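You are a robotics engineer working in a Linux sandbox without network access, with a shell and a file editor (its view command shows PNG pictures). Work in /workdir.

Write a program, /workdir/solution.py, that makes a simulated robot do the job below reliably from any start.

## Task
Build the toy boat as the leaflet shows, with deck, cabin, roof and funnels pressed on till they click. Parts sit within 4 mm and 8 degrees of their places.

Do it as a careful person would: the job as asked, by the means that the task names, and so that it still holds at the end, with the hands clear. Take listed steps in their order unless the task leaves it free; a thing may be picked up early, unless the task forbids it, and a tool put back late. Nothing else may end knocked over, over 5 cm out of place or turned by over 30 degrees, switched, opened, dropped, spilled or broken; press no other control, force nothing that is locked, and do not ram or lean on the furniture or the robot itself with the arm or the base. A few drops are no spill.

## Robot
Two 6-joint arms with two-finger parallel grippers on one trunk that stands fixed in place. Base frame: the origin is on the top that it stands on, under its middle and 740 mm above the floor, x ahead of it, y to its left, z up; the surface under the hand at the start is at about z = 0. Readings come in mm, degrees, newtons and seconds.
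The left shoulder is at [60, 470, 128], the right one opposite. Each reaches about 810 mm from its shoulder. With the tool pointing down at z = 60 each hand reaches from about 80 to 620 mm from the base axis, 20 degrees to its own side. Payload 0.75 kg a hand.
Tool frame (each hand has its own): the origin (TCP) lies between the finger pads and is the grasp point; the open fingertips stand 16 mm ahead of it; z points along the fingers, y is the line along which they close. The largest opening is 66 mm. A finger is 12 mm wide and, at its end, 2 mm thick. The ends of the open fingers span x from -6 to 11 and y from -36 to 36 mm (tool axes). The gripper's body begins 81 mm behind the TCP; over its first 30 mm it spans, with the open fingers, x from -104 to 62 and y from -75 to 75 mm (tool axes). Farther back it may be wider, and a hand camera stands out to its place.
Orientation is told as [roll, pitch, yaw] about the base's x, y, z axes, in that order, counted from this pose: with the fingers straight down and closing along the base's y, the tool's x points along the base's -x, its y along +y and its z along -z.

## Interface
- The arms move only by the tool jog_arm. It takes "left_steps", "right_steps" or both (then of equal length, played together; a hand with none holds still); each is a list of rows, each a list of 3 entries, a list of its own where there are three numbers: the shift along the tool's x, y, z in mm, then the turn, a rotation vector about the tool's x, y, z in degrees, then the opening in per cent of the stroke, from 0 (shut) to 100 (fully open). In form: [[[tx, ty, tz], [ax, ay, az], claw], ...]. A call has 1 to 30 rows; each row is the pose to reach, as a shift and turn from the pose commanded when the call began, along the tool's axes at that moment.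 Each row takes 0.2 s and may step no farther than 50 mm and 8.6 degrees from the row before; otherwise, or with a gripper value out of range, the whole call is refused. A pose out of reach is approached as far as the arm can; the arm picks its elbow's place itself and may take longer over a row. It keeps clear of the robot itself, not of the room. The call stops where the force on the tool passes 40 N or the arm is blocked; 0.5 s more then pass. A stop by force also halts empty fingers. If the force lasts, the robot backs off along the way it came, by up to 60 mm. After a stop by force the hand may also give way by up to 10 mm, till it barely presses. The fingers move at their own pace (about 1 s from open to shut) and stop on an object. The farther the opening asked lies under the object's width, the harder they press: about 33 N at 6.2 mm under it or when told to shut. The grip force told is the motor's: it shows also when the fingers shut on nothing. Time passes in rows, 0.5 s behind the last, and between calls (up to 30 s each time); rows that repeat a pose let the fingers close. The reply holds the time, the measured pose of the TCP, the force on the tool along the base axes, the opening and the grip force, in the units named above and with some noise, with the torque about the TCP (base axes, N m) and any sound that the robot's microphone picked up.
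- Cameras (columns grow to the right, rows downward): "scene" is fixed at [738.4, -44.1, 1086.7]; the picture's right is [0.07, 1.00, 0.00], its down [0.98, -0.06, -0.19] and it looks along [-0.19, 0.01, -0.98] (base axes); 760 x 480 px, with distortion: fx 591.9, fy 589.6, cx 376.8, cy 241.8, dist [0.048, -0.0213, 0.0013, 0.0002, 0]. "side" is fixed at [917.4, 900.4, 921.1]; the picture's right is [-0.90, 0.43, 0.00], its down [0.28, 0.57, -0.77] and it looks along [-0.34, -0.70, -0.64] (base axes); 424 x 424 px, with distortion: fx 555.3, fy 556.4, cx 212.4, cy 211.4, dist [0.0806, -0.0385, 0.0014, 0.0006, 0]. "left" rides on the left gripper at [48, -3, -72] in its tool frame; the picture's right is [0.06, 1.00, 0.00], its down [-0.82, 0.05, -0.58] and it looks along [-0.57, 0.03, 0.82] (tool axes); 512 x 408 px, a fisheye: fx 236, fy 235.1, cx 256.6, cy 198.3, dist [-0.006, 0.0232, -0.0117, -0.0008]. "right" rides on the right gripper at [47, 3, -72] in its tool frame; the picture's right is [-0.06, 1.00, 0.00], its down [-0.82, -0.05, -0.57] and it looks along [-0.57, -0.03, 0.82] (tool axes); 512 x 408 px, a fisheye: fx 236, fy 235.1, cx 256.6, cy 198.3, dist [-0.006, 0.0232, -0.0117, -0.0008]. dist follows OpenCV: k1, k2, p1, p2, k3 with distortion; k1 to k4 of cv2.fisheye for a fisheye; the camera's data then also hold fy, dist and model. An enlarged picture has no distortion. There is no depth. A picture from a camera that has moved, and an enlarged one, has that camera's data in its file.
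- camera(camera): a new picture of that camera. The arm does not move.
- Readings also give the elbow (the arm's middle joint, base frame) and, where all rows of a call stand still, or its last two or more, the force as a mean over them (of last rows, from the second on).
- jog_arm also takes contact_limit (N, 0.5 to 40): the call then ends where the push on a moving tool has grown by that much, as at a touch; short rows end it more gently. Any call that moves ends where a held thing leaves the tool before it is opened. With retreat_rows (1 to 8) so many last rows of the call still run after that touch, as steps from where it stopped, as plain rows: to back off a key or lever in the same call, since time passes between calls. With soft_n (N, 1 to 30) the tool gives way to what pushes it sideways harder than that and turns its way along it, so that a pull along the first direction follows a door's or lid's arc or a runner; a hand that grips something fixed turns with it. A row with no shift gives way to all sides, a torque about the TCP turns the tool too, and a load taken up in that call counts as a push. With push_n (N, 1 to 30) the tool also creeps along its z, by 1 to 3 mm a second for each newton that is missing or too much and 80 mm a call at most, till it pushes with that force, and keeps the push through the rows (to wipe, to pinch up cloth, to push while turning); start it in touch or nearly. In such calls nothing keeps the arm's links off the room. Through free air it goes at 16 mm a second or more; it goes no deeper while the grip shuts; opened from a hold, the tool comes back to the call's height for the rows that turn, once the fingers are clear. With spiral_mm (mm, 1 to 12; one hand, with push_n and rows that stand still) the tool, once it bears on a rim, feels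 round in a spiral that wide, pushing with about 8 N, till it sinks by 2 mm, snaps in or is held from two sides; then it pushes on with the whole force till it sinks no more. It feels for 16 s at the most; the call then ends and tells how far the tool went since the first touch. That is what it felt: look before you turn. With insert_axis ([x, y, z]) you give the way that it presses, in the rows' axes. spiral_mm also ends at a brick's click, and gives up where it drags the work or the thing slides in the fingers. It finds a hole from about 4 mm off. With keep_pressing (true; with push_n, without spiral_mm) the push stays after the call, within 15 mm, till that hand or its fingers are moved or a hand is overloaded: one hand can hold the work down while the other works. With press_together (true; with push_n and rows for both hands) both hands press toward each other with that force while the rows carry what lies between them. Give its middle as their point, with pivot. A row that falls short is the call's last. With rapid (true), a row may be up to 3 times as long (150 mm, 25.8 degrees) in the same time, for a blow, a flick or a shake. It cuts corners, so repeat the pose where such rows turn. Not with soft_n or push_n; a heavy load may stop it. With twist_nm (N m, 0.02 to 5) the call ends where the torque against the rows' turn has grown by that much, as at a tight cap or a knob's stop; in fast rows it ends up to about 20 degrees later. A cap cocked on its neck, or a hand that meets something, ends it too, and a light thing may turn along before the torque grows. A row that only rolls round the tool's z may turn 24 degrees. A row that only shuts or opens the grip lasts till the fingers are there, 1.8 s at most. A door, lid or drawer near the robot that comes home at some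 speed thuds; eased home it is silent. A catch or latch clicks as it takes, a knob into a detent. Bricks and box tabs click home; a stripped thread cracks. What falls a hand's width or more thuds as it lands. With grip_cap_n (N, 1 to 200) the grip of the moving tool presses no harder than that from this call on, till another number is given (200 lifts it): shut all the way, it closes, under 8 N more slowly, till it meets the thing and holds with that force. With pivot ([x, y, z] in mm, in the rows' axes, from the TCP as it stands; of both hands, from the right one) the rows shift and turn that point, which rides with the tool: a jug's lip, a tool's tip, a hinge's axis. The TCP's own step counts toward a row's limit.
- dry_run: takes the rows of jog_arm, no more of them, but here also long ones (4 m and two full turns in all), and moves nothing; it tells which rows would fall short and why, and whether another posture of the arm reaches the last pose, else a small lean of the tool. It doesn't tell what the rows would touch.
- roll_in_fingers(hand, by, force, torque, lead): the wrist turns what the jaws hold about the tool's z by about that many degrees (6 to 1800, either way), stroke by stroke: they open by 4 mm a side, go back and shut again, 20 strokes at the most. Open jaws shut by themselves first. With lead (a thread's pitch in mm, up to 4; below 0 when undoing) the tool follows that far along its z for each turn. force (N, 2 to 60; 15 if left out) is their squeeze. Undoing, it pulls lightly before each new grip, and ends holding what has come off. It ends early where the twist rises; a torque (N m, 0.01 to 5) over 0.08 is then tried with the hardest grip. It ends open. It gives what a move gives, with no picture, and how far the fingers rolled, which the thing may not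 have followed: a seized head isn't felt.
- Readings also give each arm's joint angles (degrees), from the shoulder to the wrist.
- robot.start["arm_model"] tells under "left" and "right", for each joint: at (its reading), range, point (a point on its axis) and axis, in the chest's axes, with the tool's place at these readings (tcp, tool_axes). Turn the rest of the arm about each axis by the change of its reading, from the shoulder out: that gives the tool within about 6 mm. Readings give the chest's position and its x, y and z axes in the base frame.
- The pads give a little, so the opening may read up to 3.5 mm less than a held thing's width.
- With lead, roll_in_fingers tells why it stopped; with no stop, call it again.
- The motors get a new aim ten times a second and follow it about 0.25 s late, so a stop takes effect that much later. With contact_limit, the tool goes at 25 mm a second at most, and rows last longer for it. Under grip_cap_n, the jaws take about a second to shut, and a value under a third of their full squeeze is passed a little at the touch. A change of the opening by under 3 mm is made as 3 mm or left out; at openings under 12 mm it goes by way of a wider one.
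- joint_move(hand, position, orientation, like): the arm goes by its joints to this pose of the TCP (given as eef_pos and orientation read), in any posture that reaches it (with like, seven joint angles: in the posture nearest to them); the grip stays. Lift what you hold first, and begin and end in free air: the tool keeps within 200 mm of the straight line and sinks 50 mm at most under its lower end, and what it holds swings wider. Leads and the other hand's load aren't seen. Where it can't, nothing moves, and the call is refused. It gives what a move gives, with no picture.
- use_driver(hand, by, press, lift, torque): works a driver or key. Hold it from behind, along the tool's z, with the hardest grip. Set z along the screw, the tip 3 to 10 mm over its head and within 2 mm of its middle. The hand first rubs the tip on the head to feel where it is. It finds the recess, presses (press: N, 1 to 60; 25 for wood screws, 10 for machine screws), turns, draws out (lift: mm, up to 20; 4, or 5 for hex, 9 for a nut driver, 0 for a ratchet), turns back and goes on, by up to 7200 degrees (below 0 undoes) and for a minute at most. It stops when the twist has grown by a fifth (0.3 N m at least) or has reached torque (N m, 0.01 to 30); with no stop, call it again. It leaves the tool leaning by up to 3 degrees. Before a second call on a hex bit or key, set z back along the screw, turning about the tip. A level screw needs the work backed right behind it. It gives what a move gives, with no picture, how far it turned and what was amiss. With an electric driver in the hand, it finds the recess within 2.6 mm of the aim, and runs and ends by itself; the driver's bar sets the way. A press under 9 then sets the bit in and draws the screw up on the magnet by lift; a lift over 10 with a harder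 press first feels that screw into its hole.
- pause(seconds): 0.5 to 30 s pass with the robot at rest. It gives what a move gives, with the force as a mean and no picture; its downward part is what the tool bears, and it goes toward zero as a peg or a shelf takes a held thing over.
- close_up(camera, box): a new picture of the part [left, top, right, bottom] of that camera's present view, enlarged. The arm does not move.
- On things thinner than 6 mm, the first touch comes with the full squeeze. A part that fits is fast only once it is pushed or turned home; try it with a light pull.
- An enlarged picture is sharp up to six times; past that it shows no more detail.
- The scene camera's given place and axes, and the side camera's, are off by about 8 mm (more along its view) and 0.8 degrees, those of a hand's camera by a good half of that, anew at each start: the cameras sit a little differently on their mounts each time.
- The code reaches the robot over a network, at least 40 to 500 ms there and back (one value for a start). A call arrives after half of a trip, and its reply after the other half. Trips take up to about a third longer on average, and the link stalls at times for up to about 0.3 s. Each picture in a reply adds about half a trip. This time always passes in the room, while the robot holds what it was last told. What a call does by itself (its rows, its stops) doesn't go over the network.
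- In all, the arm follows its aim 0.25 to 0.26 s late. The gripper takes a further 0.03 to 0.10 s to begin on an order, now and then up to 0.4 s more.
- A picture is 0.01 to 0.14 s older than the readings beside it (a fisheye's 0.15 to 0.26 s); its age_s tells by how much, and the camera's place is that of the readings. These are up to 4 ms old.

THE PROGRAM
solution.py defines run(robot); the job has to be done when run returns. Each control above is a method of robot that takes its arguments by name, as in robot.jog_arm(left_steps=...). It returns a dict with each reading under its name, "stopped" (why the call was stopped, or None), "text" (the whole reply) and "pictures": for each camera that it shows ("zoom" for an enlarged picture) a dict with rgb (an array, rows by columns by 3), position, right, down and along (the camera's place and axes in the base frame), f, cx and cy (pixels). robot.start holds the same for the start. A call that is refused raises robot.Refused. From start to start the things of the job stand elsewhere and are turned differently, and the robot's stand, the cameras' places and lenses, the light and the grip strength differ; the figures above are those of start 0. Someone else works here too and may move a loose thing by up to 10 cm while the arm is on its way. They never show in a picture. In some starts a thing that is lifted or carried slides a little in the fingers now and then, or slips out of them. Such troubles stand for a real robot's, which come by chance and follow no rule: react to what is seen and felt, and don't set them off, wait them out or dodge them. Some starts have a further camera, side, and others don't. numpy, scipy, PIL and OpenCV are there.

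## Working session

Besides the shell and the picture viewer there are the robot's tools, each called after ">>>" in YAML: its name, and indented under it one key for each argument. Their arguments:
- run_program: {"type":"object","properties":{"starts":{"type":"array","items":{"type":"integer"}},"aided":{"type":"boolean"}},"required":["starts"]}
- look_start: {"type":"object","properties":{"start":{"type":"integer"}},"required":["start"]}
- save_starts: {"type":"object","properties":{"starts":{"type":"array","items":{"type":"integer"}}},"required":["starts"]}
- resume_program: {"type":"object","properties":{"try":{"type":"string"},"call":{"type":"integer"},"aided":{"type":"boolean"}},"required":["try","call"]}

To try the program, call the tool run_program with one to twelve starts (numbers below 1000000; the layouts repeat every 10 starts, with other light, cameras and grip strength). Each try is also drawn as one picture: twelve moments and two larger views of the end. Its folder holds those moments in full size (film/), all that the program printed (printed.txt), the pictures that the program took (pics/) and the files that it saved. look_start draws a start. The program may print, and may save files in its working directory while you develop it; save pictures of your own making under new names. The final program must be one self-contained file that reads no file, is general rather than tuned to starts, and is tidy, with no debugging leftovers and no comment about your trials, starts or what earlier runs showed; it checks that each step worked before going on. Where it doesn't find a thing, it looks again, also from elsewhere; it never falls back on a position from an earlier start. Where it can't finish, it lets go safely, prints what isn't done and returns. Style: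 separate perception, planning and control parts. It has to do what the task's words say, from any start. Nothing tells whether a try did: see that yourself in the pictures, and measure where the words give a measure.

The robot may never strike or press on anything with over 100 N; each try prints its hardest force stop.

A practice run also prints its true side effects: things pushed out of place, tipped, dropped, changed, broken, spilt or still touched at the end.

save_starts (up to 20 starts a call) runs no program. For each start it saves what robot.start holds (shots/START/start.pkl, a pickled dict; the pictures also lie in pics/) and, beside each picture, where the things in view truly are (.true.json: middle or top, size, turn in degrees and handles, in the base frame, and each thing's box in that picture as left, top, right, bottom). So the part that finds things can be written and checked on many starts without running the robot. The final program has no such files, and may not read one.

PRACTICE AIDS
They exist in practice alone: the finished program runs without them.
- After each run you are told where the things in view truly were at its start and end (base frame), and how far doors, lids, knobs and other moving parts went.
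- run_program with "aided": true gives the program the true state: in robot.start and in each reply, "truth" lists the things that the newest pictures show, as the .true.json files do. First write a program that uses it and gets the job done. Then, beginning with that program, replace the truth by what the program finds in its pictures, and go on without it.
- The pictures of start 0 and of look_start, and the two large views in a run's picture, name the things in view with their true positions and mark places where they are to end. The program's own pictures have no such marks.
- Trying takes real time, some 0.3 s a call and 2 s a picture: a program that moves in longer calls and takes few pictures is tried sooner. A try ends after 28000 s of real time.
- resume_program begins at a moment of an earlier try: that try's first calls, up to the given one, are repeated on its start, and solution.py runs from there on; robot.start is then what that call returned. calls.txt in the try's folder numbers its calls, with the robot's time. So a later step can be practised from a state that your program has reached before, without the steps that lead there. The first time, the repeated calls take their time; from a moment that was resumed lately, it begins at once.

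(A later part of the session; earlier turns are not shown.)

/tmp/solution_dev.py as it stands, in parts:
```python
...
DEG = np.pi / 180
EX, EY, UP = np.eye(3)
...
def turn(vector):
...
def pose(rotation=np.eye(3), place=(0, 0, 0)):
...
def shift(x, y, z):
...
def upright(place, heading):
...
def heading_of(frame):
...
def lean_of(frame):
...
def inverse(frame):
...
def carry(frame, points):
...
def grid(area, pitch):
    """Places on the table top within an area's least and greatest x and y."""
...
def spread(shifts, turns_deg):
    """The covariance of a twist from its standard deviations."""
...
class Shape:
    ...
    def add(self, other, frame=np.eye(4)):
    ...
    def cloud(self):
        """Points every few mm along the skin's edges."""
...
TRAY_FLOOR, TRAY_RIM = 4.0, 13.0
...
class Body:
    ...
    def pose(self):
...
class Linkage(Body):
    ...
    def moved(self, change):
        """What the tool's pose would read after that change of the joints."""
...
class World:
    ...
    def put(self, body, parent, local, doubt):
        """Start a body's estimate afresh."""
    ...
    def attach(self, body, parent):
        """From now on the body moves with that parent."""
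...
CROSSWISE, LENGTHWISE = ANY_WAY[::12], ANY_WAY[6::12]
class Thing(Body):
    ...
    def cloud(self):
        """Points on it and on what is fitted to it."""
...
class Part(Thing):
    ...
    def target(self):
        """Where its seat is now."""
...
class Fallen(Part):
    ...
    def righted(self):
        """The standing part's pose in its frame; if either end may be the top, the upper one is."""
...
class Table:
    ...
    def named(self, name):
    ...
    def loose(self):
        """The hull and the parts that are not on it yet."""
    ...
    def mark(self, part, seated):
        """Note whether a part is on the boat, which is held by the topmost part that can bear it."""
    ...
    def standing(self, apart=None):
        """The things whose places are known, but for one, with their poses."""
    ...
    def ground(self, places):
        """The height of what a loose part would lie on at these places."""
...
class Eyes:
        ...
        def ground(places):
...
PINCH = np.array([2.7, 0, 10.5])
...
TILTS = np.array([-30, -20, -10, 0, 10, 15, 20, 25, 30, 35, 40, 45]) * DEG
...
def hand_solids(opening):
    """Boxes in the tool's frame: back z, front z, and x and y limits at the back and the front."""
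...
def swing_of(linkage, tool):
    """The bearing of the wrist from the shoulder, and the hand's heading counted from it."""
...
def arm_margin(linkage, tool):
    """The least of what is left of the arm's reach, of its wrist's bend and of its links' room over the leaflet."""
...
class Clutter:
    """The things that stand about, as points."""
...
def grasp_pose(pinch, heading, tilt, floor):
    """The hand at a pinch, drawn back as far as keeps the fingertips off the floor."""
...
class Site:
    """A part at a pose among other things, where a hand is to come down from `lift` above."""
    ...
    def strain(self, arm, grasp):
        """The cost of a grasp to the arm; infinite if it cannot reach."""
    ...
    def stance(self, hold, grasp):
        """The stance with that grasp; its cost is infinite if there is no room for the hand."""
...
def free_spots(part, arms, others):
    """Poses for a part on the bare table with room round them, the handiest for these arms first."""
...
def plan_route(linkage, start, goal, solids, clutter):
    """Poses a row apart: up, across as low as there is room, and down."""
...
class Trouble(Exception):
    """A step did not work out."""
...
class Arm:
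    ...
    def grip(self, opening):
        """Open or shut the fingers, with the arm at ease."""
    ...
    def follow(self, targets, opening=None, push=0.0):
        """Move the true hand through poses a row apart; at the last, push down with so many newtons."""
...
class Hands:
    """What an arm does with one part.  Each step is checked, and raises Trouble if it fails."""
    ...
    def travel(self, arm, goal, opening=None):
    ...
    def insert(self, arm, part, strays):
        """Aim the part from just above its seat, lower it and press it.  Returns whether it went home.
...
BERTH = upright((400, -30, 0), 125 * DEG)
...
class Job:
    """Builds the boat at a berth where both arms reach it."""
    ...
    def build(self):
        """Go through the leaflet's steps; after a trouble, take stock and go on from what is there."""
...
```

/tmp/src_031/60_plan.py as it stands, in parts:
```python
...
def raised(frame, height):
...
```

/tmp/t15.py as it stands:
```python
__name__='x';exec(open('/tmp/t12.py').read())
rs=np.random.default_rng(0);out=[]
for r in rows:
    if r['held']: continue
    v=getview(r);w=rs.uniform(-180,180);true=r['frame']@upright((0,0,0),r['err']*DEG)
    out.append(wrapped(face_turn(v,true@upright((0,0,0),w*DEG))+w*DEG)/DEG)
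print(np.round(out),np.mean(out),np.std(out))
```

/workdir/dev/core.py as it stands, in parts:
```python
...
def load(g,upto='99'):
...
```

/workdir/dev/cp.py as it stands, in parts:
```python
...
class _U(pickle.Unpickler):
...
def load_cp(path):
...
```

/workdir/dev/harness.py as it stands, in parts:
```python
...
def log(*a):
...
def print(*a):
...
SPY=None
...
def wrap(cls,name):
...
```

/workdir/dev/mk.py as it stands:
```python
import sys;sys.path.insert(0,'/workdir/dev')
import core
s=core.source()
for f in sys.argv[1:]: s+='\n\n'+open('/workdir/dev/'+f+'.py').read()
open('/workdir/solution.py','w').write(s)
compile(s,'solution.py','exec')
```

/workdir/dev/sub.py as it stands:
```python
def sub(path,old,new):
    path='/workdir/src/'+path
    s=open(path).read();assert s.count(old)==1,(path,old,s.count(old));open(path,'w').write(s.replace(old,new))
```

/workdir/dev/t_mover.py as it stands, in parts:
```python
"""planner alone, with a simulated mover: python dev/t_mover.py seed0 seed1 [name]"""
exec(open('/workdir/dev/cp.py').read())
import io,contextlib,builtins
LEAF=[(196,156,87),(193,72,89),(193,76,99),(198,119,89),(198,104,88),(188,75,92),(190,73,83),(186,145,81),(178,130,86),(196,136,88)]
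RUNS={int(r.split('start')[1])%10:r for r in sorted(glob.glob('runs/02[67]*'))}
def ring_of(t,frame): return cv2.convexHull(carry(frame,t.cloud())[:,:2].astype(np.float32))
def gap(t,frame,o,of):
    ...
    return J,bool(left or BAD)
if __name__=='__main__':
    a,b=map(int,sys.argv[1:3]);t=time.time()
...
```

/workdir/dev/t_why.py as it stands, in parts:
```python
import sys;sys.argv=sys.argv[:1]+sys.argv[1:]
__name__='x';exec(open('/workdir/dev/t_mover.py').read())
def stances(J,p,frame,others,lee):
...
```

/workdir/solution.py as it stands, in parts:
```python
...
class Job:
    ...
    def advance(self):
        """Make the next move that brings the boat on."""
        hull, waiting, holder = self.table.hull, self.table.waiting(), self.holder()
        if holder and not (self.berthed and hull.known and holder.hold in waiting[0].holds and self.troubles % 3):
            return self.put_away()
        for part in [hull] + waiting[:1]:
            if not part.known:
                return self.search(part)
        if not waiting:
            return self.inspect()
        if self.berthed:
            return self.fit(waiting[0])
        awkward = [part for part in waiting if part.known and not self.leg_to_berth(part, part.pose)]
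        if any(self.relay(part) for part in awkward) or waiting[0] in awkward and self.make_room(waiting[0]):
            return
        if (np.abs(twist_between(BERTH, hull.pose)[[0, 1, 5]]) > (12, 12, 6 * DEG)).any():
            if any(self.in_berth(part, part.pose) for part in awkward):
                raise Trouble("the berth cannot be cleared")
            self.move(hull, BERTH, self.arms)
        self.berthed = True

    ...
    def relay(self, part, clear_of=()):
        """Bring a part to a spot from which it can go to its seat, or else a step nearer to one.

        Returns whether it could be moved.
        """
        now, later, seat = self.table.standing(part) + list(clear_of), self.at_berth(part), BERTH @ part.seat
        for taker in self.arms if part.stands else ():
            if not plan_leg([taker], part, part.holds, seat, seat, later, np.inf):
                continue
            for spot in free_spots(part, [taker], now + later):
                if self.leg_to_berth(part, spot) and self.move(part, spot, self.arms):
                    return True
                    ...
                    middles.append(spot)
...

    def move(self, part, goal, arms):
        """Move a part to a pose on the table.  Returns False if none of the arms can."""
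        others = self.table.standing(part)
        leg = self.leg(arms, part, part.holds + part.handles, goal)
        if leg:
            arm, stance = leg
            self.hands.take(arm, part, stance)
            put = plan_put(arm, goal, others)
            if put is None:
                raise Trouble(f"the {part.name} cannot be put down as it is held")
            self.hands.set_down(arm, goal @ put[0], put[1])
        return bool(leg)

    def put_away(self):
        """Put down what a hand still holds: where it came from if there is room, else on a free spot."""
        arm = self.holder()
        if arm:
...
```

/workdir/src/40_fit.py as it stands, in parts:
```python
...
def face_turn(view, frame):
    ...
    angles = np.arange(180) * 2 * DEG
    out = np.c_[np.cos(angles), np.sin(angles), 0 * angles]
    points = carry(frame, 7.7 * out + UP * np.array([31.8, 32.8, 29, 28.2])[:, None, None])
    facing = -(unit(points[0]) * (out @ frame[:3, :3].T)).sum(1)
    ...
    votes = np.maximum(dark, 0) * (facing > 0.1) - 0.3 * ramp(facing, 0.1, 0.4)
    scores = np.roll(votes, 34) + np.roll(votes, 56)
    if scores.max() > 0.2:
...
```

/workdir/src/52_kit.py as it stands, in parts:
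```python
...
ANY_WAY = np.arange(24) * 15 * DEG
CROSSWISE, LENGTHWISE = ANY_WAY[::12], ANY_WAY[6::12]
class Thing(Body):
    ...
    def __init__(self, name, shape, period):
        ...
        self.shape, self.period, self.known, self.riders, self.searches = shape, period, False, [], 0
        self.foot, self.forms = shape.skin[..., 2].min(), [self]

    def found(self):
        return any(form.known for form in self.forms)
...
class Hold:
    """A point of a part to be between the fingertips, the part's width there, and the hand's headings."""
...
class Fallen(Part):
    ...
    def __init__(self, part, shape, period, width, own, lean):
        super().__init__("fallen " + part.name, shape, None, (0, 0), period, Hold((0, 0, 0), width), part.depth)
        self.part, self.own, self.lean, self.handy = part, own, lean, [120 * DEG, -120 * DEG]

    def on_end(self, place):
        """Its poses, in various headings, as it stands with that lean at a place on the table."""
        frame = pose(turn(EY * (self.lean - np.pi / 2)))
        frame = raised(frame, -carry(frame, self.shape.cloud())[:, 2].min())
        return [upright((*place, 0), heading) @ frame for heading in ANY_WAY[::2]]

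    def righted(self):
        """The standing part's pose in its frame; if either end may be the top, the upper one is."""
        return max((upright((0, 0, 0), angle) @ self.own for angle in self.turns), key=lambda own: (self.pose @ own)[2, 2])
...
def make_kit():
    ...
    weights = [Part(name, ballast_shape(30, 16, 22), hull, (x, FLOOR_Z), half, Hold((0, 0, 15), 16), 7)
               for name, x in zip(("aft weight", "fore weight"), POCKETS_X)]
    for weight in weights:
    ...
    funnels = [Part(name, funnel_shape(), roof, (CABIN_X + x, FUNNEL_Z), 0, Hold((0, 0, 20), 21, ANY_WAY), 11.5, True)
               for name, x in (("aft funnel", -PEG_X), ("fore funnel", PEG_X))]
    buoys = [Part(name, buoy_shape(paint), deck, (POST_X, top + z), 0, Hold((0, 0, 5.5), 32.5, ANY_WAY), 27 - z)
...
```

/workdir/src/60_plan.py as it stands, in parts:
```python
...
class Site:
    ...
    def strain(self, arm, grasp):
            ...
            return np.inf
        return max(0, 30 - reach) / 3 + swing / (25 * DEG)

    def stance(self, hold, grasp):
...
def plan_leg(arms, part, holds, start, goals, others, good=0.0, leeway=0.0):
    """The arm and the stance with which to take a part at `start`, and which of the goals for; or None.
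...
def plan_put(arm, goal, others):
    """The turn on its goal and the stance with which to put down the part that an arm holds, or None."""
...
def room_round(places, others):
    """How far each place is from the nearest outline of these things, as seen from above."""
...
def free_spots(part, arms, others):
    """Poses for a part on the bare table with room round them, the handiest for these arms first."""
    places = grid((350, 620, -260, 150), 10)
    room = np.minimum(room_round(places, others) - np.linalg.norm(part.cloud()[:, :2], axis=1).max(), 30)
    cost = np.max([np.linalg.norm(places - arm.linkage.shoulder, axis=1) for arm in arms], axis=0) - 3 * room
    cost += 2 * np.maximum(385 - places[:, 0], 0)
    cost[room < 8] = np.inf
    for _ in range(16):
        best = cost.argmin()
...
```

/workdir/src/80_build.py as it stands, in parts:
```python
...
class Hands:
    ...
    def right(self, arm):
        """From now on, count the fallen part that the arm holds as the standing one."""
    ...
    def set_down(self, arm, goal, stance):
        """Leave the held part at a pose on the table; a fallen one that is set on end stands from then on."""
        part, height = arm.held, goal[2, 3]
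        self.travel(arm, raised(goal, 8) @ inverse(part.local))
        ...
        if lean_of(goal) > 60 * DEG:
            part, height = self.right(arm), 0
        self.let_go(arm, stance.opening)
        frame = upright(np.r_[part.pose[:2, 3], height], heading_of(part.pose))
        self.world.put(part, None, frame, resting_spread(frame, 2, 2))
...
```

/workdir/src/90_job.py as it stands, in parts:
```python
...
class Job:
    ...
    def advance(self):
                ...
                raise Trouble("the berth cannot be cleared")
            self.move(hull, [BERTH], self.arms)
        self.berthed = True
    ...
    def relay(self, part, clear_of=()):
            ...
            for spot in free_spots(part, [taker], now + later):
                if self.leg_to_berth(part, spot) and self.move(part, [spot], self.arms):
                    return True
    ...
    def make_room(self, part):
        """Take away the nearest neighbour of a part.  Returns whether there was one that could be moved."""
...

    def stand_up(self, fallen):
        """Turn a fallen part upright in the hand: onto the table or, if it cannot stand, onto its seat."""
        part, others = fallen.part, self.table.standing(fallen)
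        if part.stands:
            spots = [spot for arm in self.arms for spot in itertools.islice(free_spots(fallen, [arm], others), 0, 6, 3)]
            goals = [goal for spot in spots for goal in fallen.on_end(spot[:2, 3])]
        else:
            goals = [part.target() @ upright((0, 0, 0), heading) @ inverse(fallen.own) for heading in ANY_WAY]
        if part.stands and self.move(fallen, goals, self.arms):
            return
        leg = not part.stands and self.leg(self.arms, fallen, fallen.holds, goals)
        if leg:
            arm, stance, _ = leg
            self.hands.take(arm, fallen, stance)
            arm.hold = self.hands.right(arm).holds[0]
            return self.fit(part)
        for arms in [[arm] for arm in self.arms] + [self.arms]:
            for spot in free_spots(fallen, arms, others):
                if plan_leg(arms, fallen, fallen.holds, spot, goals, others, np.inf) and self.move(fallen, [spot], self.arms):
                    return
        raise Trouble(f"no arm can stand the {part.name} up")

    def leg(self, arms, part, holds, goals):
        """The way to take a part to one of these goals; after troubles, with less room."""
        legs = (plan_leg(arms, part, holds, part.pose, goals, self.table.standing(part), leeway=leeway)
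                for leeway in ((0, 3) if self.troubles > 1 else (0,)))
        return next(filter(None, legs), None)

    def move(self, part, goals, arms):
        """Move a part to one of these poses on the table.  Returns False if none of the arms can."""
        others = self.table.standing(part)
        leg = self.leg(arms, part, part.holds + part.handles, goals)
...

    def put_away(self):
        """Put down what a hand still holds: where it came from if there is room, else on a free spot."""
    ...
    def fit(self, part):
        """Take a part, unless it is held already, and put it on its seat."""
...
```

```bash
cd /workdir && python - <<'E'
import sys;sys.path.insert(0,'/workdir/dev')
from sub import sub
sub('40_fit.py','''    out = np.c_[np.cos(angles), np.sin(angles), 0 * angles]
    points = carry(frame, 7.7''','''    out = np.c_[np.cos(angles + DEG), np.sin(angles + DEG), 0 * angles]
    points = carry(frame, 7.7''')
sub('40_fit.py','np.roll(votes, 56)','np.roll(votes, 57)')
E
python /tmp/t15.py | tail -1 | rev | cut -c1-45 | rev
cat > dev/t_fall.py <<'E'
"""planner alone, with a part that falls over: python dev/t_fall.py seed0 seed1 [name]"""
_n=__name__;__name__='x';exec(open('/workdir/dev/t_mover.py').read())
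def take(self,arm,part,st):
    if part.home is None: part.home=part.pose
    a=part.pose@st.grasp
    EV.append('%s:%s'%(arm.side[0],part.name[:12])+('(t%.0f s%.0f c%.0f)'%(np.arctan2(a[:3,2]@np.cross(a[:3,1],UP),-a[2,2])/DEG,swing_of(arm.linkage,a)[1]/DEG,st.cost) if FELL else ''));arm.hold=st.hold;arm.held=self.world.put(part,arm.hand,inverse(st.grasp),spread(1,1))
    if part is VICTIM and not FELL:
        T=self.table;f=part.forms[1+RNG.integers(len(part.forms)-1)];src=part.home[:2,3];dst=part.target()[:2,3]
        for _ in range(500):
            xy=src+RNG.uniform(0,.6)**2*(dst-src)+RNG.normal(0,35,2);fr=upright((*xy,0),RNG.uniform(-np.pi,np.pi));pts=carry(fr,f.cloud())
            g=T.ground(pts)
            if g.min()!=g.max() or pts[:,0].min()<325 or pts[:,0].max()>700: continue
            if any(2>np.max(np.abs(q[:,:2])-(110,135),axis=1).min() and np.max(np.abs(q[:,:2])-(110,135),axis=1).max()>-6 for q in (carry(inverse(t.pose),pts) for t in T.trays)): continue
            if any(gap(f,fr,o,o.pose)<3 for o in T.loose() if o is not part): continue
            break
        fr[2,3]=g[0]-f.foot;arm.held=None;self.world.attach(part,None);part.known=False;f.known=True;self.world.put(f,None,fr,spread(1,1))
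        FELL.append('%s w%d %s h%d'%(f.name,f.holds[0].width,xy.round(),heading_of(fr)/DEG));EV[:]=[];raise Trouble('fell')
def set_down(self,arm,goal,st):
    part,arm.held=arm.held,None;a=goal@inverse(part.local);self.world.put(part,None,goal,spread(1,1));EV[-1]+='>%d,%d'%tuple(goal[:2,3])+'(s%.0f m%.0f c%.0f)'%(swing_of(arm.linkage,a)[1]/DEG,arm_margin(arm.linkage,a),st.cost)
    if lean_of(goal)>1:
        own=goal@part.righted();part.known=False;part=part.part;part.known=True;self.world.put(part,None,upright((*own[:2,3],0),heading_of(own) if part.period else RNG.uniform(-3,3)),spread(1,1));EV[-1]+='^'
def seat(self,arm,st):
    part,arm.held=arm.held,None;a=part.target()@inverse(part.local);self.world.put(part,part.support,inverse(part.support.seat)@part.seat,spread(1,1));self.table.mark(part,True)
    if part is VICTIM: EV[-1]+='=(s%.0f m%.0f c%.0f)'%(swing_of(arm.linkage,a)[1]/DEG,arm_margin(arm.linkage,a),st.cost);raise StopIteration
Hands.take,Hands.set_down,Hands.seat=take,set_down,seat
Job.take_stock=lambda s:None
CACHE={}
def trial(seed,name):
    global EV,FELL,VICTIM,RNG
    RNG=np.random.default_rng(seed);lay=seed%10;name=name or RNG.choice(['aft weight','fore weight','aft funnel','fore funnel','captain','mast'])
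    if (lay,name) not in CACHE:
        for f in sorted(glob.glob(RUNS[lay]+'/cp_*'),key=lambda f:int(f.split('_')[-1][:-4])):
            n,J=_U(open(f,'rb')).load();w=[p for p in J.table.parts if not p.seated][1:]
            if w and w[0].name==name and w[0].known and (J.berthed or np.linalg.norm(J.table.hull.pose[:2,3]-BERTH[:2,3])<12): CACHE[lay,name]=f;break
        else: return False
    J=load_cp(CACHE[lay,name]);EV=[];FELL=[];VICTIM=J.table.named(name);out=io.StringIO();t=time.time()
    try:
        with contextlib.redirect_stdout(out): J.build()
    except StopIteration: pass
    print(seed,'ok  ' if VICTIM.seated else 'FAIL',*FELL,*EV,'T%d'%(out.getvalue().count('Trouble')-1),'%.0fs'%(time.time()-t),flush=True)
    return not VICTIM.seated
if _n=='__main__':
    a,b=map(int,sys.argv[1:3]);print('bad',sum(trial(s,(sys.argv[3:]+[None])[0]) for s in range(a,b)),'of',b-a)
E
export OMP_NUM_THREADS=1; timeout 500 python dev/t_fall.py 0 24 2>&1 | tail -30
```

```text
7 ok   fallen mast w18 [396. 244.] h106 l:fallen mast(t25 s-48 c0)=(s101 m43 c0) T0 0s
8 ok   fallen captain w17 [491. 241.] h-113 l:fallen capta(t-30 s-73 c4)>450,40(s-16 m33 c8)^ l:captain(t25 s3 c0)>410,60(s-127 m-1 c0) l:captain(t20 s-17 c0)=(s-17 m22 c0) T2 20s
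11 ok   fallen aft weight w30 [ 559. -273.] h132 r:fallen aft w(t-30 s-59 c18)>460,-190(s-46 m40 c5)^ r:aft weight(t10 s58 c0)=(s-104 m37 c8) T1 24s
14 ok   fallen aft weight w16 [ 679. -329.] h52 r:fallen aft w(t35 s48 c10)>370,-210(s-8 m63 c10)^ r:aft weight(t10 s-11 c0)=(s-104 m37 c8) T0 0s
17 FAIL fallen captain w17 [444. 214.] h-102 T8 164s
18 ok   fallen mast w18 [430. 186.] h169 l:fallen mast(t25 s32 c0)=(s99 m44 c0) T0 0s
23 ok   fallen aft weight w16 [ 593. -306.] h-157 r:fallen aft w(t35 s7 c10)>350,-210(s-32 m101 c10)^ r:aft weight(t10 s-45 c0)=(s-105 m39 c8) T0 0s
bad 1 of 24bash: rev: command not found
bash: rev: command not found
```

```bash
cd /workdir && python - <<'E'
import sys;sys.path.insert(0,'/workdir/dev')
from sub import sub
sub('60_plan.py','''        return max(0, 30 - reach) / 3 + swing / (25 * DEG)
''','''        return max(0, 30 - reach) / 3 + swing / (25 * DEG) + max(0, 135 * DEG - lean_of(tool)) / DEG
''')
s=open('/workdir/dev/t_mover.py').read()
s=s.replace("sorted(glob.glob('runs/02[67]*'))}","sorted(glob.glob('runs/03[01]*')) if r[-2:] not in('52','54')}")
open('/workdir/dev/t_mover.py','w').write(s)
s=open('/workdir/dev/t_fall.py').read()
s=s.replace("'T%d'%(out.getvalue().count('Trouble')-1),","'T%d'%(out.getvalue().count('Trouble')-1),set(l[9:26] for l in out.getvalue().split('\\n')[1:-1]) or '',")
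open('/workdir/dev/t_fall.py','w').write(s)
E
python /tmp/t15.py | tail -1 | awk '{print $(NF-1),$NF}'
export OMP_NUM_THREADS=1; (timeout 550 python dev/t_fall.py 0 20 > /tmp/a.txt 2>&1 &  timeout 550 python dev/t_fall.py 20 40 >/tmp/b.txt 2>&1; wait); cat /tmp/a.txt /tmp/b.txt | sed 's/fallen //g'
```

```text
-0.4531304770410393 4.4671498191636445
0 ok   mast w18 [439. 261.] h112 l:mast(t35 s-51 c0)=(s104 m48 c0) T0  0s
1 FAIL aft funnel w21 [421.  54.] h-67 T8 {'no arm can stand '} 94s
2 ok   mast w18 [443. 210.] h-24 l:mast(t-10 s9 c0)=(s-64 m45 c0) T0  0s
3 ok   captain w17 [495. 238.] h-146 l:capta(t0 s62 c5)>350,140(s-60 m31 c6) l:capta(t40 s-77 c10)>350,140(s64 m48 c6)^ l:captain(t15 s-144 c0)=(s16 m12 c1) T1 {'no arm can stand '} 23s
4 ok   captain w17 [515. 257.] h38 l:capta(t-30 s54 c0)>450,40(s-16 m34 c8)^ l:captain(t30 s-30 c0)>350,140(s-31 m23 c17) l:captain(t20 s-148 c0)=(s36 m9 c5) T1 {'no arm can take t'} 2s
5 ok   captain w17 [443. 219.] h-160 l:capta(t45 s70 c16)>430,50(s130 m29 c0)^ l:captain(t30 s-61 c0)>350,140(s-63 m41 c0) l:captain(t20 s-146 c0)=(s37 m8 c5) T2 {'no arm can stand ', 'no arm can take t'} 15s
6 ok   aft funnel w21 [346. 112.] h62 l:aft f(t40 s-83 c7)>350,140(s64 m48 c3)^ l:aft funnel(t40 s-72 c0)=(s-0 m20 c0) T0  0s
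7 ok   mast w18 [395. 243.] h106 l:mast(t35 s-52 c2)=(s101 m46 c0) T0  0s
8 FAIL captain w17 [490. 239.] h-113 T8 {'no arm can stand '} 117s
9 FAIL aft funnel w21 [440. 133.] h-66 T8 {'no arm can stand '} 97s
10 ok   captain w17 [414. 153.] h27 l:capta(t-30 s58 c2)>350,110(s-87 m46 c8)^ l:captain(t20 s-65 c0)=(s-14 m24 c2) T0  0s
11 ok   aft weight w30 [ 607. -272.] h-52 r:aft w(t40 s-86 c13)>380,-140(s-125 m90 c0)^ r:aft weight(t10 s-49 c0)=(s-104 m37 c8) T0  0s
12 FAIL fore funnel w21 [399.  44.] h-33 T8 {'no arm can stand '} 91s
13 ok   mast w18 [443. 202.] h-152 l:mast(t35 s77 c0)=(s100 m41 c0) T0  0s
14 ok   aft weight w16 [ 679. -330.] h52 r:aft w(t40 s49 c15)>510,-180(s140 m83 c0)^ r:aft weight(t10 s-35 c0)=(s-104 m37 c8) T0  0s
15 ok   mast w18 [348. 143.] h95 l:mast(t40 s-50 c9)=(s91 m39 c0) T1 {'no arm can stand '} 6s
16 ok   fore funnel w21 [468. 204.] h43 l:fore (t15 s-109 c11)>350,140(s-94 m37 c0) l:fore (t40 s-105 c7)>350,140(s64 m48 c3)^ l:fore funnel(t25 s-67 c0)=(s-0 m24 c0) T0  11s
20 ok   mast w18 [462. 257.] h-32 l:mast(t-20 s-4 c0)=(s-62 m40 c0) T0  0s
21 ok   fore weight w16 [ 511. -204.] h47 r:fore (t35 s21 c15)>350,-240(s-6 m97 c12)^ r:fore weight(t10 s-9 c0)=(s73 m33 c8) T0  0s
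22 ok   captain w17 [426. 228.] h-14 l:capta(t-30 s15 c17)>440,40(s-15 m30 c8)^ l:captain(t40 s-12 c2)=(s-55 m37 c3) T1 {'no arm can stand '} 15s
23 ok   aft weight w16 [ 604. -186.] h77 r:aft w(t35 s60 c0)>390,-150(s-61 m81 c10)^ r:aft weight(t10 s-78 c0)=(s-104 m37 c8) T0  0s
24 FAIL aft funnel w21 [418. 136.] h23 T8 {'no arm can stand '} 106s
25 ok   fore funnel w21 [406. 104.] h-179 l:fore (t0 s47 c15)>350,140(s-60 m31 c5) l:fore (t40 s-77 c13)>350,140(s64 m48 c3)^ l:fore funnel(t25 s-68 c0)=(s4 m25 c0) T1 {'no arm can stand '} 21s
26 ok   mast w18 [337. 209.] h-93 l:mast(t35 s141 c7)=(s101 m47 c0) T1 {'no arm can stand '} 8s
27 ok   aft weight w16 [ 630. -365.] h155 r:aft w(t35 s-43 c9)>450,-190(s-54 m46 c10)^ r:aft weight(t10 s-69 c0)=(s-104 m38 c8) T0  0s
28 FAIL fore funnel w21 [409. 134.] h11 T8 {'no arm can stand '} 92s
29 ok   mast w18 [414. 265.] h-171 l:mast(t35 s52 c0)=(s102 m47 c0) T0  0s
30 FAIL aft weight w30 [ 557. -266.] h101 T8 {'no arm can stand '} 176s
31 ok   fore funnel w21 [436. 129.] h172 l:fore (t40 s45 c3)>460,40(s128 m10 c3)^ l:fore funnel(t35 s-8 c0)=(s-16 m36 c0) T0  0s
32 ok   mast w18 [410. 252.] h67 l:mast(t35 s-97 c0)=(s103 m49 c0) T0  0s
33 ok   mast w18 [440. 235.] h31 l:mast(t35 s-128 c0)=(s100 m41 c0) T0  0s
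34 ok   aft weight w30 [ 570. -262.] h7 r:aft w(t0 s-15 c16)>520,-170(s-25 m33 c0) r:aft w(t-30 s149 c5)>520,-170(s-43 m68 c6)^ r:aft weight(t10 s60 c0)=(s-104 m37 c8) T1 {'no arm can stand '} 17s
35 ok   aft weight w30 [ 559. -319.] h145 r:aft w(t0 s-51 c3)>350,-190(s-60 m66 c0) r:aft w(t40 s134 c16)>350,-190(s-35 m99 c0)^ r:aft weight(t10 s50 c0)=(s-104 m38 c8) T0  3s
36 ok   aft funnel w21 [447. 107.] h-91 r:aft f(t40 s39 c10)>450,-180(s-55 m42 c3)^ r:aft funnel(t10 s6 c0)=(s0 m47 c0) T1 {'no arm can stand '} 15s
```

```bash
cd /workdir && python /tmp/t15.py | tr -s ' \n' '\n' | awk '$1+0>5||$1+0<-5' ; cat > /tmp/t16.py <<'E'
__name__='y';exec(open('/workdir/dev/t_fall.py').read())
def stand_up(self,fallen):
    others=self.table.standing(fallen);print(FELL,[(o.name[:7],*f[:2,3].round().astype(int).tolist()) for o,f in others if np.linalg.norm(f[:2,3]-fallen.pose[:2,3])<130])
    for lw in(0,3):
      here=Site(fallen,fallen.pose,others,45,lw)
      for arm in self.arms:
        ok=[];reach=0
        for h in CROSSWISE:
            for t in TILTS:
                g=grasp_pose(np.zeros(3),h,t,fallen.foot)
                if np.isfinite(here.strain(arm,g)):
                    reach+=1
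                    if np.isfinite(here.stance(fallen.holds[0],g).cost): ok.append('%d/%d'%(round(h/DEG),round(t/DEG)))
        print('   lw',lw,arm.side,reach,*ok)
    print('   spots',[[tuple(s[:2,3].astype(int).tolist()) for s in free_spots(fallen,[a],others)][::3][:7] for a in self.arms])
    raise StopIteration
Job.stand_up=stand_up
for s in(1,8,9,12,24,28,30):
    with contextlib.redirect_stdout(io.StringIO()) as o: pass
    _r=contextlib.redirect_stdout;contextlib.redirect_stdout=lambda o:contextlib.nullcontext();trial(s,None);contextlib.redirect_stdout=_r
E
OMP_NUM_THREADS=1 python /tmp/t16.py | grep -v -E "FAIL|Trouble"
```

```text
-42.
['fallen aft funnel w21 [421.  54.] h-67'] [('hull', 398, -31), ('fore fu', 409, 120)]
   lw 0 right 3
   lw 0 left 6 0/20 0/25 0/30 0/35
   lw 3 right 5
   lw 3 left 9 0/15 0/20 0/25 0/30 0/35 0/40 180/-30 180/-20
   spots [[(350, -240), (390, -150), (350, -140), (510, -180), (500, -150), (490, -200), (530, -160)], [(460, 40), (490, 30), (420, 50), (520, 30), (510, 0), (550, 40), (540, 10)]]
['fallen captain w17 [490. 239.] h-113'] [('tray', 502, 190), ('mast', 416, 265)]
   lw 0 right 0
   lw 0 left 19 0/-20 0/-10 0/0 0/10 0/15 0/20 0/25 0/30 0/35 0/40 180/-30 180/-20 180/-10 180/0 180/10 180/15 180/20 180/25
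   lw 3 right 0
   lw 3 left 20 0/-20 0/-10 0/0 0/10 0/15 0/20 0/25 0/30 0/35 0/40 0/45 180/-30 180/-20 180/-10 180/0 180/10 180/15 180/20 180/25 180/30
   spots [[(380, -160), (350, -160), (410, -170), (470, -170), (350, -190), (440, -170), (500, -170)], [(450, 40), (480, 30), (510, 20), (540, 20), (510, -10), (540, -10), (570, 20)]]
['fallen aft funnel w21 [440. 133.] h-66'] [('tray', 498, 202), ('fore fu', 411, 127)]
   lw 0 right 0
   lw 0 left 10
   lw 3 right 0
   lw 3 left 13
   spots [[(450, -190), (480, -190), (430, -170), (390, -150), (350, -140), (510, -190), (490, -160)], [(470, 40), (440, 50), (500, 40), (530, 40), (500, 10), (530, 10), (560, 40)]]
['fallen fore funnel w21 [399.  44.] h-33'] [('hull', 399, -31)]
   lw 0 right 0
   lw 0 left 5
   lw 3 right 0
   lw 3 left 8
   spots [[(360, -210), (440, -170), (490, -160), (520, -160), (470, -180), (550, -170), (520, -130)], [(490, 20), (440, 40), (520, 20), (470, 40), (520, -10), (550, 10), (550, -20)]]
['fallen aft funnel w21 [418. 136.] h23'] [('tray', 502, 188), ('fore fu', 412, 175), ('mast', 411, 258)]
   lw 0 right 0
   lw 0 left 16 0/30 0/35
   lw 3 right 1 0/45
   lw 3 left 18 0/20 0/25 0/30 0/35 0/40 180/-30 180/-20
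   spots [[(350, -190), (370, -210), (350, -160), (490, -170), (380, -140), (350, -130), (520, -170)], [(480, 30), (450, 40), (510, 20), (540, 20), (520, -10), (490, 0), (570, 20)]]
['fallen fore funnel w21 [409. 134.] h11'] [('tray', 502, 190)]
   lw 0 right 0
   lw 0 left 14 0/-10 0/0 0/10 0/15 0/20 0/25 0/30 0/35 180/-10 180/0 180/10 180/15
   lw 3 right 0
   lw 3 left 15 0/-10 0/0 0/10 0/15 0/20 0/25 0/30 0/35 0/40 180/-30 180/-20 180/-10 180/0 180/10 180/15
   spots [[(430, -170), (470, -170), (500, -170), (530, -170), (520, -140), (560, -180), (550, -150)], [(450, 40), (480, 30), (420, 50), (510, 20), (510, -10), (540, 20), (540, -10)]]
['fallen aft weight w30 [ 557. -266.] h101'] [('tray', 511, -338), ('fore we', 597, -320), ('axle', 479, -282)]
   lw 0 right 24
   lw 0 left 0
   lw 3 right 24
   lw 3 left 0
   spots [[(450, -180), (360, -210), (480, -170), (380, -120), (350, -120), (510, -180), (500, -150)], [(350, 140), (350, 110), (460, 40), (430, 50), (490, 40), (480, 10), (520, 40)]]
```

```bash
cd /workdir && cat > /tmp/e4.py <<'E'
import sys,json,re;sys.path.insert(0,'/workdir/dev')
from sub import sub
sub('60_plan.py','''    """Poses for a part on the bare table with room round them, the handiest for these arms first."""
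    places = grid((350, 620, -260, 150), 10)
    room = np.minimum(room_round(places, others) - np.linalg.norm(part.cloud()[:, :2], axis=1).max(), 30)
    cost = np.max([np.linalg.norm(places - arm.linkage.shoulder, axis=1) for arm in arms], axis=0) - 3 * room
    cost += 2 * np.maximum(385 - places[:, 0], 0)
    cost[room < 8] = np.inf
''','''    """Poses for a part on a tray or between the trays, with room round them, the handiest for these arms first."""
    places = grid((350, 620, -440, 340), 10)
    rims = room_round(places, [other for other in others if not isinstance(other[0], Part)])
    room = np.minimum(room_round(places, [other for other in others if isinstance(other[0], Part)]), np.abs(rims))
    room = np.minimum(room - np.linalg.norm(part.cloud()[:, :2], axis=1).max(), 30)
    places[rims < 0, 2] = TRAY_FLOOR
    cost = np.max([np.linalg.norm(places - arm.linkage.shoulder, axis=1) for arm in arms], axis=0) - 3 * room
    cost += 2 * np.maximum(385 - places[:, 0], 0) + 100 * (rims < 0)
    cost[(room < 8) | (rims > 0) & (np.abs(places[:, 1] + 60) > 200)] = np.inf
''')
sub('52_kit.py','''        self.part, self.own, self.lean, self.handy = part, own, lean, [120 * DEG, -120 * DEG]

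    def on_end(self, place):
        """Its poses, in various headings, as it stands with that lean at a place on the table."""
        frame = pose(turn(EY * (self.lean - np.pi / 2)))
        frame = raised(frame, -carry(frame, self.shape.cloud())[:, 2].min())
        return [upright((*place, 0), heading) @ frame for heading in ANY_WAY[::2]]
''','''        self.part, self.own, self.lean, self.handy = part, own, lean, [120 * DEG, -120 * DEG]
        foot, top = shape.skin[..., 0].min(), shape.skin[..., 0].max()
        self.handles = [Hold(((foot + top) / 2, 0, 0), top - foot, LENGTHWISE)] * bool(top - foot < 50)

    def on_end(self, spot):
        """Its poses, in various headings, as it stands with that lean on a spot where it could lie."""
        frame = pose(turn(EY * (self.lean - np.pi / 2)))
        frame = raised(frame, self.foot - self.lowest(frame))
        return [upright(spot[:3, 3], heading) @ frame for heading in ANY_WAY[::2]]
''')
sub('52_kit.py','''        self.foot, self.forms = shape.skin[..., 2].min(), [self]

''','''        self.foot, self.forms = self.lowest(np.eye(4)), [self]

    def lowest(self, frame):
        return carry(frame, self.shape.skin)[..., 2].min()

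''')
sub('80_build.py','part, height = arm.held, goal[2, 3]','part, floor = arm.held, arm.held.lowest(goal)')
sub('80_build.py','part, height = self.right(arm), 0','part = self.right(arm)')
sub('80_build.py','np.r_[part.pose[:2, 3], height]','np.r_[part.pose[:2, 3], floor - part.foot]')
s=open('/workdir/src/90_job.py').read()
a=s.index('    def stand_up(');b=s.index('    def leg(')
s=s[:a]+'''    def stand_up(self, fallen):
        """Turn a fallen part upright in the hand: onto a free spot or, if it cannot stand, onto its seat."""
        part, others = fallen.part, self.table.standing(fallen)
        if part.stands:
            spots = [spot for arm in self.arms for spot in itertools.islice(free_spots(fallen, [arm], others), 0, 9, 3)]
            goals = [goal for spot in spots for goal in fallen.on_end(spot)]
        else:
            goals = [part.target() @ upright((0, 0, 0), heading) @ inverse(fallen.own) for heading in ANY_WAY]
        leg = self.leg(self.arms, fallen, fallen.holds, goals)
        if leg and part.stands:
            self.convey(fallen, *leg)
        elif leg:
            arm, stance, _ = leg
            self.hands.take(arm, fallen, stance)
            arm.hold = self.hands.right(arm).holds[0]
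            self.fit(part)
        elif not (self.lay_out(fallen, goals) or self.make_room(fallen)):
            raise Trouble(f"no arm can stand the {part.name} up")

    def lay_out(self, fallen, goals):
        """Lay a fallen part where an arm can take it to one of the goals.  Returns whether it could be moved."""
        others = self.table.standing(fallen)
        for arms in [[arm] for arm in self.arms] + [self.arms]:
            for spot in free_spots(fallen, arms, others):
                leg = self.leg(self.arms, fallen, fallen.holds + fallen.handles, [spot])
                if leg and plan_leg(arms, fallen, fallen.holds, spot, goals, others, np.inf):
                    self.convey(fallen, *leg)
                    return True
        return False

'''+s[b:]
a=s.index('    def move(');b=s.index('    def put_away(')
s=s[:a]+'''    def move(self, part, goal, arms):
        """Move a part to a pose on the table.  Returns False if none of the arms can."""
        leg = self.leg(arms, part, part.holds + part.handles, [goal])
        if leg:
            self.convey(part, *leg)
        return bool(leg)

    def convey(self, part, arm, stance, goal):
        """Take a part and set it down at a goal."""
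        self.hands.take(arm, part, stance)
        put = plan_put(arm, goal, self.table.standing(part))
        if put is None:
            raise Trouble(f"the {part.name} cannot be put down as it is held")
        self.hands.set_down(arm, goal @ put[0], put[1])

'''+s[b:]
s=s.replace('self.move(hull, [BERTH],','self.move(hull, BERTH,').replace('self.move(part, [spot],','self.move(part, spot,')
open('/workdir/src/90_job.py','w').write(s)
s=open('/workdir/dev/t_fall.py').read()
s=s.replace("upright((*own[:2,3],0),","upright((*own[:2,3],self.table.ground(own[:2,3])),")
open('/workdir/dev/t_fall.py','w').write(s)
E
python /tmp/e4.py; export OMP_NUM_THREADS=1; (timeout 550 python dev/t_fall.py 0 25 > /tmp/a.txt 2>&1 &  timeout 550 python dev/t_fall.py 25 50 >/tmp/b.txt 2>&1; wait); cat /tmp/a.txt /tmp/b.txt | sed 's/fallen //g' | grep -v -E "mast.*T0"
```

```text
1 ok   aft funnel w21 [421.  54.] h-67 l:aft f(t25 s-22 c3)>410,200(s-129 m58 c11) l:aft f(t35 s75 c0)>410,200(s53 m71 c12)^ l:aft funnel(t40 s103 c0)=(s2 m18 c0) T0  2s
3 ok   captain w17 [495. 238.] h-146 l:capta(t0 s-28 c0)>440,190(s-19 m43 c5) l:capta(t40 s87 c5)>440,190(s54 m47 c4)^ l:captain(t20 s-142 c1)=(s33 m11 c5) T0  2s
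4 ok   captain w17 [515. 257.] h38 l:capta(t-30 s54 c0)>470,230(s-107 m82 c4)^ l:captain(t20 s142 c0)=(s-32 m22 c5) T0  0s
5 ok   captain w17 [443. 219.] h-160 l:capta(t10 s145 c0)>440,200(s147 m40 c0) l:capta(t40 s70 c5)>470,220(s50 m38 c2)^ l:captain(t15 s144 c0)=(s-30 m4 c11) T0  2s
6 ok   aft funnel w21 [346. 112.] h62 l:aft f(t40 s-83 c7)>350,140(s64 m48 c3)^ l:aft funnel(t40 s-72 c0)=(s-0 m20 c0) T0  0s
8 ok   captain w17 [490. 239.] h-113 l:capta(t-10 s5 c0)>430,200(s-27 m38 c4) l:capta(t40 s76 c5)>460,220(s50 m48 c2)^ l:captain(t20 s114 c0)=(s-1 m24 c1) T0  2s
9 ok   aft funnel w21 [440. 133.] h-66 l:aft f(t0 s-115 c0)>420,200(s150 m51 c7) l:aft f(t40 s77 c4)>420,200(s54 m69 c5)^ l:aft funnel(t35 s92 c0)=(s19 m4 c0) T0  2s
10 ok   captain w17 [414. 153.] h27 l:capta(t-30 s58 c2)>440,200(s-129 m46 c4)^ l:captain(t15 s-64 c12)=(s3 m14 c1) T0  1s
11 ok   aft weight w30 [ 607. -272.] h-52 r:aft w(t40 s-86 c13)>380,-140(s-125 m90 c0)^ r:aft weight(t10 s-49 c0)=(s-104 m37 c8) T0  0s
12 FAIL fore funnel w21 [399.  44.] h-33 T8 {'no arm can stand '} 49s
14 ok   aft weight w16 [ 679. -330.] h52 r:aft w(t40 s49 c15)>410,-330(s-41 m135 c0)^ r:aft weight(t10 s-56 c0)=(s-104 m37 c8) T0  0s
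16 ok   fore funnel w21 [468. 204.] h43 l:fore (t35 s-116 c14)>440,200(s52 m51 c12)^ l:fore funnel(t30 s78 c0)=(s-0 m29 c0) T0  0s
17 ok   captain w17 [443. 214.] h-102 l:capta(t20 s119 c0)>420,190(s68 m34 c2) l:capta(t40 s76 c5)>470,240(s48 m45 c2)^ l:captain(t20 s144 c0)=(s-34 m18 c6) T0  2s
19 ok   fore funnel w21 [423.  57.] h-68 l:fore (t30 s-24 c0)>420,200(s-130 m62 c6) l:fore (t40 s77 c3)>420,170(s57 m42 c1)^ l:fore funnel(t30 s49 c0)=(s1 m29 c0) T0  2s
21 ok   fore weight w16 [ 511. -204.] h47 r:fore (t35 s21 c15)>420,-220(s-4 m28 c10)^ r:fore weight(t10 s-5 c0)=(s73 m33 c8) T0  0s
22 ok   captain w17 [426. 228.] h-14 l:capta(t20 s117 c4)>430,160(s-34 m44 c12) l:capta(t40 s75 c5)>460,200(s52 m40 c2)^ l:captain(t15 s7 c11)=(s-15 m15 c5) T0  2s
23 ok   aft weight w16 [ 604. -186.] h77 r:aft w(t35 s60 c0)>390,-150(s-61 m81 c10)^ r:aft weight(t10 s-78 c0)=(s-104 m37 c8) T0  0s
24 ok   aft funnel w21 [418. 136.] h23 l:aft f(t0 s-24 c0)>470,200(s-33 m48 c2) l:aft f(t-30 s47 c3)>480,170(s-101 m67 c2)^ l:aft funnel(t40 s-105 c0)=(s2 m19 c0) T0  1s
bad 1 of 25
25 ok   fore funnel w21 [406. 104.] h-179 l:fore (t0 s47 c15)>430,200(s37 m51 c8) l:fore (t40 s50 c3)>460,200(s-102 m27 c0)^ l:fore funnel(t30 s60 c0)=(s-14 m33 c0) T1 {'no arm can stand '} 9s
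26 ok   mast w18 [337. 209.] h-93 l:mast(t35 s141 c7)=(s101 m47 c0) T1 {'no arm can stand '} 2s
27 ok   aft weight w16 [ 630. -365.] h155 r:aft w(t35 s-43 c9)>450,-190(s-54 m46 c10)^ r:aft weight(t10 s-69 c0)=(s-104 m38 c8) T0  1s
28 ok   fore funnel w21 [409. 134.] h11 l:fore (t10 s59 c0)>420,200(s52 m44 c7) l:fore (t-30 s40 c9)>450,200(s83 m14 c0)^ l:fore funnel(t30 s70 c0)=(s-1 m29 c0) T0  2s
30 ok   aft weight w30 [ 557. -266.] h101 r:aft w(t0 s-10 c2)>450,-180(s-25 m95 c0) r:aft w(t-30 s-102 c10)>450,-180(s-48 m32 c5)^ r:aft weight(t10 s56 c0)=(s-104 m39 c8) T0  1s
31 ok   fore funnel w21 [436. 129.] h172 l:fore (t35 s44 c0)>410,200(s53 m71 c12)^ l:fore funnel(t25 s85 c0)=(s2 m23 c0) T0  1s
34 ok   aft weight w30 [ 570. -262.] h7 r:fore weight(t15 s-33 c0)>490,-170(s-51 m92 c0) r:axle(t30 s-42 c3)>570,-90(s-54 m16 c3) r:aft w(t40 s-19 c16)>440,-270(s2 m51 c0)^ r:aft weight(t10 s-92 c0)=(s-104 m37 c8) T0  13s
35 ok   aft weight w30 [ 559. -319.] h145 r:aft w(t0 s-51 c3)>350,-190(s-60 m66 c0) r:aft w(t40 s134 c16)>350,-190(s-35 m99 c0)^ r:aft weight(t10 s50 c0)=(s-104 m38 c8) T0  4s
36 ok   aft funnel w21 [447. 107.] h-91 l:aft f(t15 s-53 c0)>490,210(s-125 m49 c2) l:aft f(t40 s75 c11)>350,140(s64 m48 c3)^ l:aft funnel(t40 s-77 c0)=(s-0 m20 c0) T0  3s
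37 ok   aft weight w16 [ 549. -301.] h-91 r:aft w(t-10 s-20 c4)>450,-190(s28 m69 c0) r:aft w(t-30 s-50 c0)>370,-220(s31 m29 c3)^ r:aft weight(t10 s23 c0)=(s-104 m38 c8) T0  2s
38 ok   fore weight w30 [ 604. -315.] h155 r:fore (t10 s-43 c0)>430,-170(s120 m92 c10) r:fore (t-30 s-53 c4)>390,-320(s-75 m62 c1)^ r:fore weight(t10 s38 c0)=(s71 m30 c8) T0  1s
40 ok   fore funnel w21 [428. 146.] h-164 l:fore (t40 s71 c3)>350,140(s64 m48 c3)^ l:fore funnel(t30 s-76 c0)=(s0 m28 c0) T0  0s
41 ok   fore funnel w21 [389. 178.] h154 l:fore (t-10 s14 c2)>410,200(s56 m48 c11) l:fore (t35 s75 c0)>410,200(s53 m71 c12)^ l:fore funnel(t25 s91 c0)=(s2 m23 c0) T0  2s
42 ok   aft weight w16 [ 582. -250.] h19 r:aft w(t10 s-3 c0)>360,-210(s-23 m59 c0) r:aft w(t-30 s-17 c0)>360,-210(s67 m152 c3)^ r:aft weight(t10 s53 c0)=(s-104 m38 c8) T0  1s
43 ok   fore funnel w21 [430. 181.] h-28 l:fore (t-10 s-76 c0)>350,140(s28 m33 c0) l:fore (t35 s-75 c0)>440,200(s52 m51 c12)^ l:fore funnel(t30 s75 c1)=(s-1 m29 c0) T0  2s
44 ok   captain w17 [428. 156.] h63 l:capta(t20 s-84 c1)>420,190(s68 m34 c1) l:capta(t40 s76 c5)>470,230(s49 m42 c2)^ l:captain(t20 s-117 c0)=(s2 m23 c1) T0  2s
46 ok   fore funnel w21 [424. 207.] h156 l:fore (t0 s102 c7)>350,140(s30 m32 c0) l:fore (t35 s-75 c0)>440,200(s52 m51 c12)^ l:fore funnel(t25 s83 c0)=(s-0 m24 c0) T0  2s
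47 ok   aft weight w16 [ 502. -353.] h168 r:aft w(t40 s-37 c16)>370,-220(s-7 m83 c1)^ r:aft weight(t10 s-10 c0)=(s-104 m38 c8) T0  0s
48 ok   aft weight w30 [ 577. -205.] h54 r:aft w(t10 s29 c0)>430,-170(s17 m92 c0) r:aft w(t35 s21 c10)>390,-320(s-66 m193 c8)^ r:aft weight(t10 s7 c0)=(s-104 m38 c8) T0  1s
49 ok   aft weight w30 [ 614. -290.] h-45 r:aft w(t15 s28 c0)>450,-190(s9 m97 c0) r:aft w(t40 s113 c12)>430,-170(s-58 m63 c0)^ r:aft weight(t10 s23 c0)=(s-104 m36 c8) T0  1s
bad 0 of 25
```

```bash
cd /workdir && cat > dev/x_drop.py <<'E'
DROPPED=set()
@wrap(Hands,'seat')
def _(old,self,arm,stance):
    part=arm.held;key=int(abs(SPY.start['left_eef_pos'][1])*10);rng=np.random.default_rng(key+SPY.n);tipping=key%2
    if part.name in DROPPED or tipping and len(part.forms)==1: return old(self,arm,stance)
    DROPPED.add(part.name)
    if tipping:
        goal=raised(arm.hand.pose,25);lean=np.arctan2(goal[:3,2]@np.cross(goal[:3,1],UP),-goal[2,2])
        opts=[goal@shift(*PINCH)@pose(turn(EY*a*DEG))@shift(*-PINCH) for a in(45,-45,35,-35)]
        goal=max(opts,key=lambda g:min(arm_margin(arm.linkage,g),15)+min(lean_of(g)/DEG,135));self.travel(arm,goal)
    else:
        goal=raised(part.target(),part.depth+25)@inverse(part.local)
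        route=plan_route(arm.linkage,arm.hand.pose,goal,hand_solids(arm.width),Clutter(self.table.standing(part)))
        arm.follow(route[:rng.integers(2,6)])
    log('@@ drop',SPY.n,part.name,'tipping' if tipping else 'straight',part.pose[:3,3],'lean %.0f'%(lean_of(part.pose)/DEG))
    arm.grip(min(arm.width+10,66));arm.grip(0);raise Trouble('dropped')
E
export OMP_NUM_THREADS=1; (timeout 500 python dev/t_mover.py 0 25 > /tmp/a.txt 2>&1 &  timeout 500 python dev/t_mover.py 25 50 >/tmp/b.txt 2>&1; wait); cat /tmp/a.txt /tmp/b.txt | cut -c1-200; python dev/mk.py harness x_drop
```

```text
bad 0 of 25 362s
bad 0 of 25 359s
```

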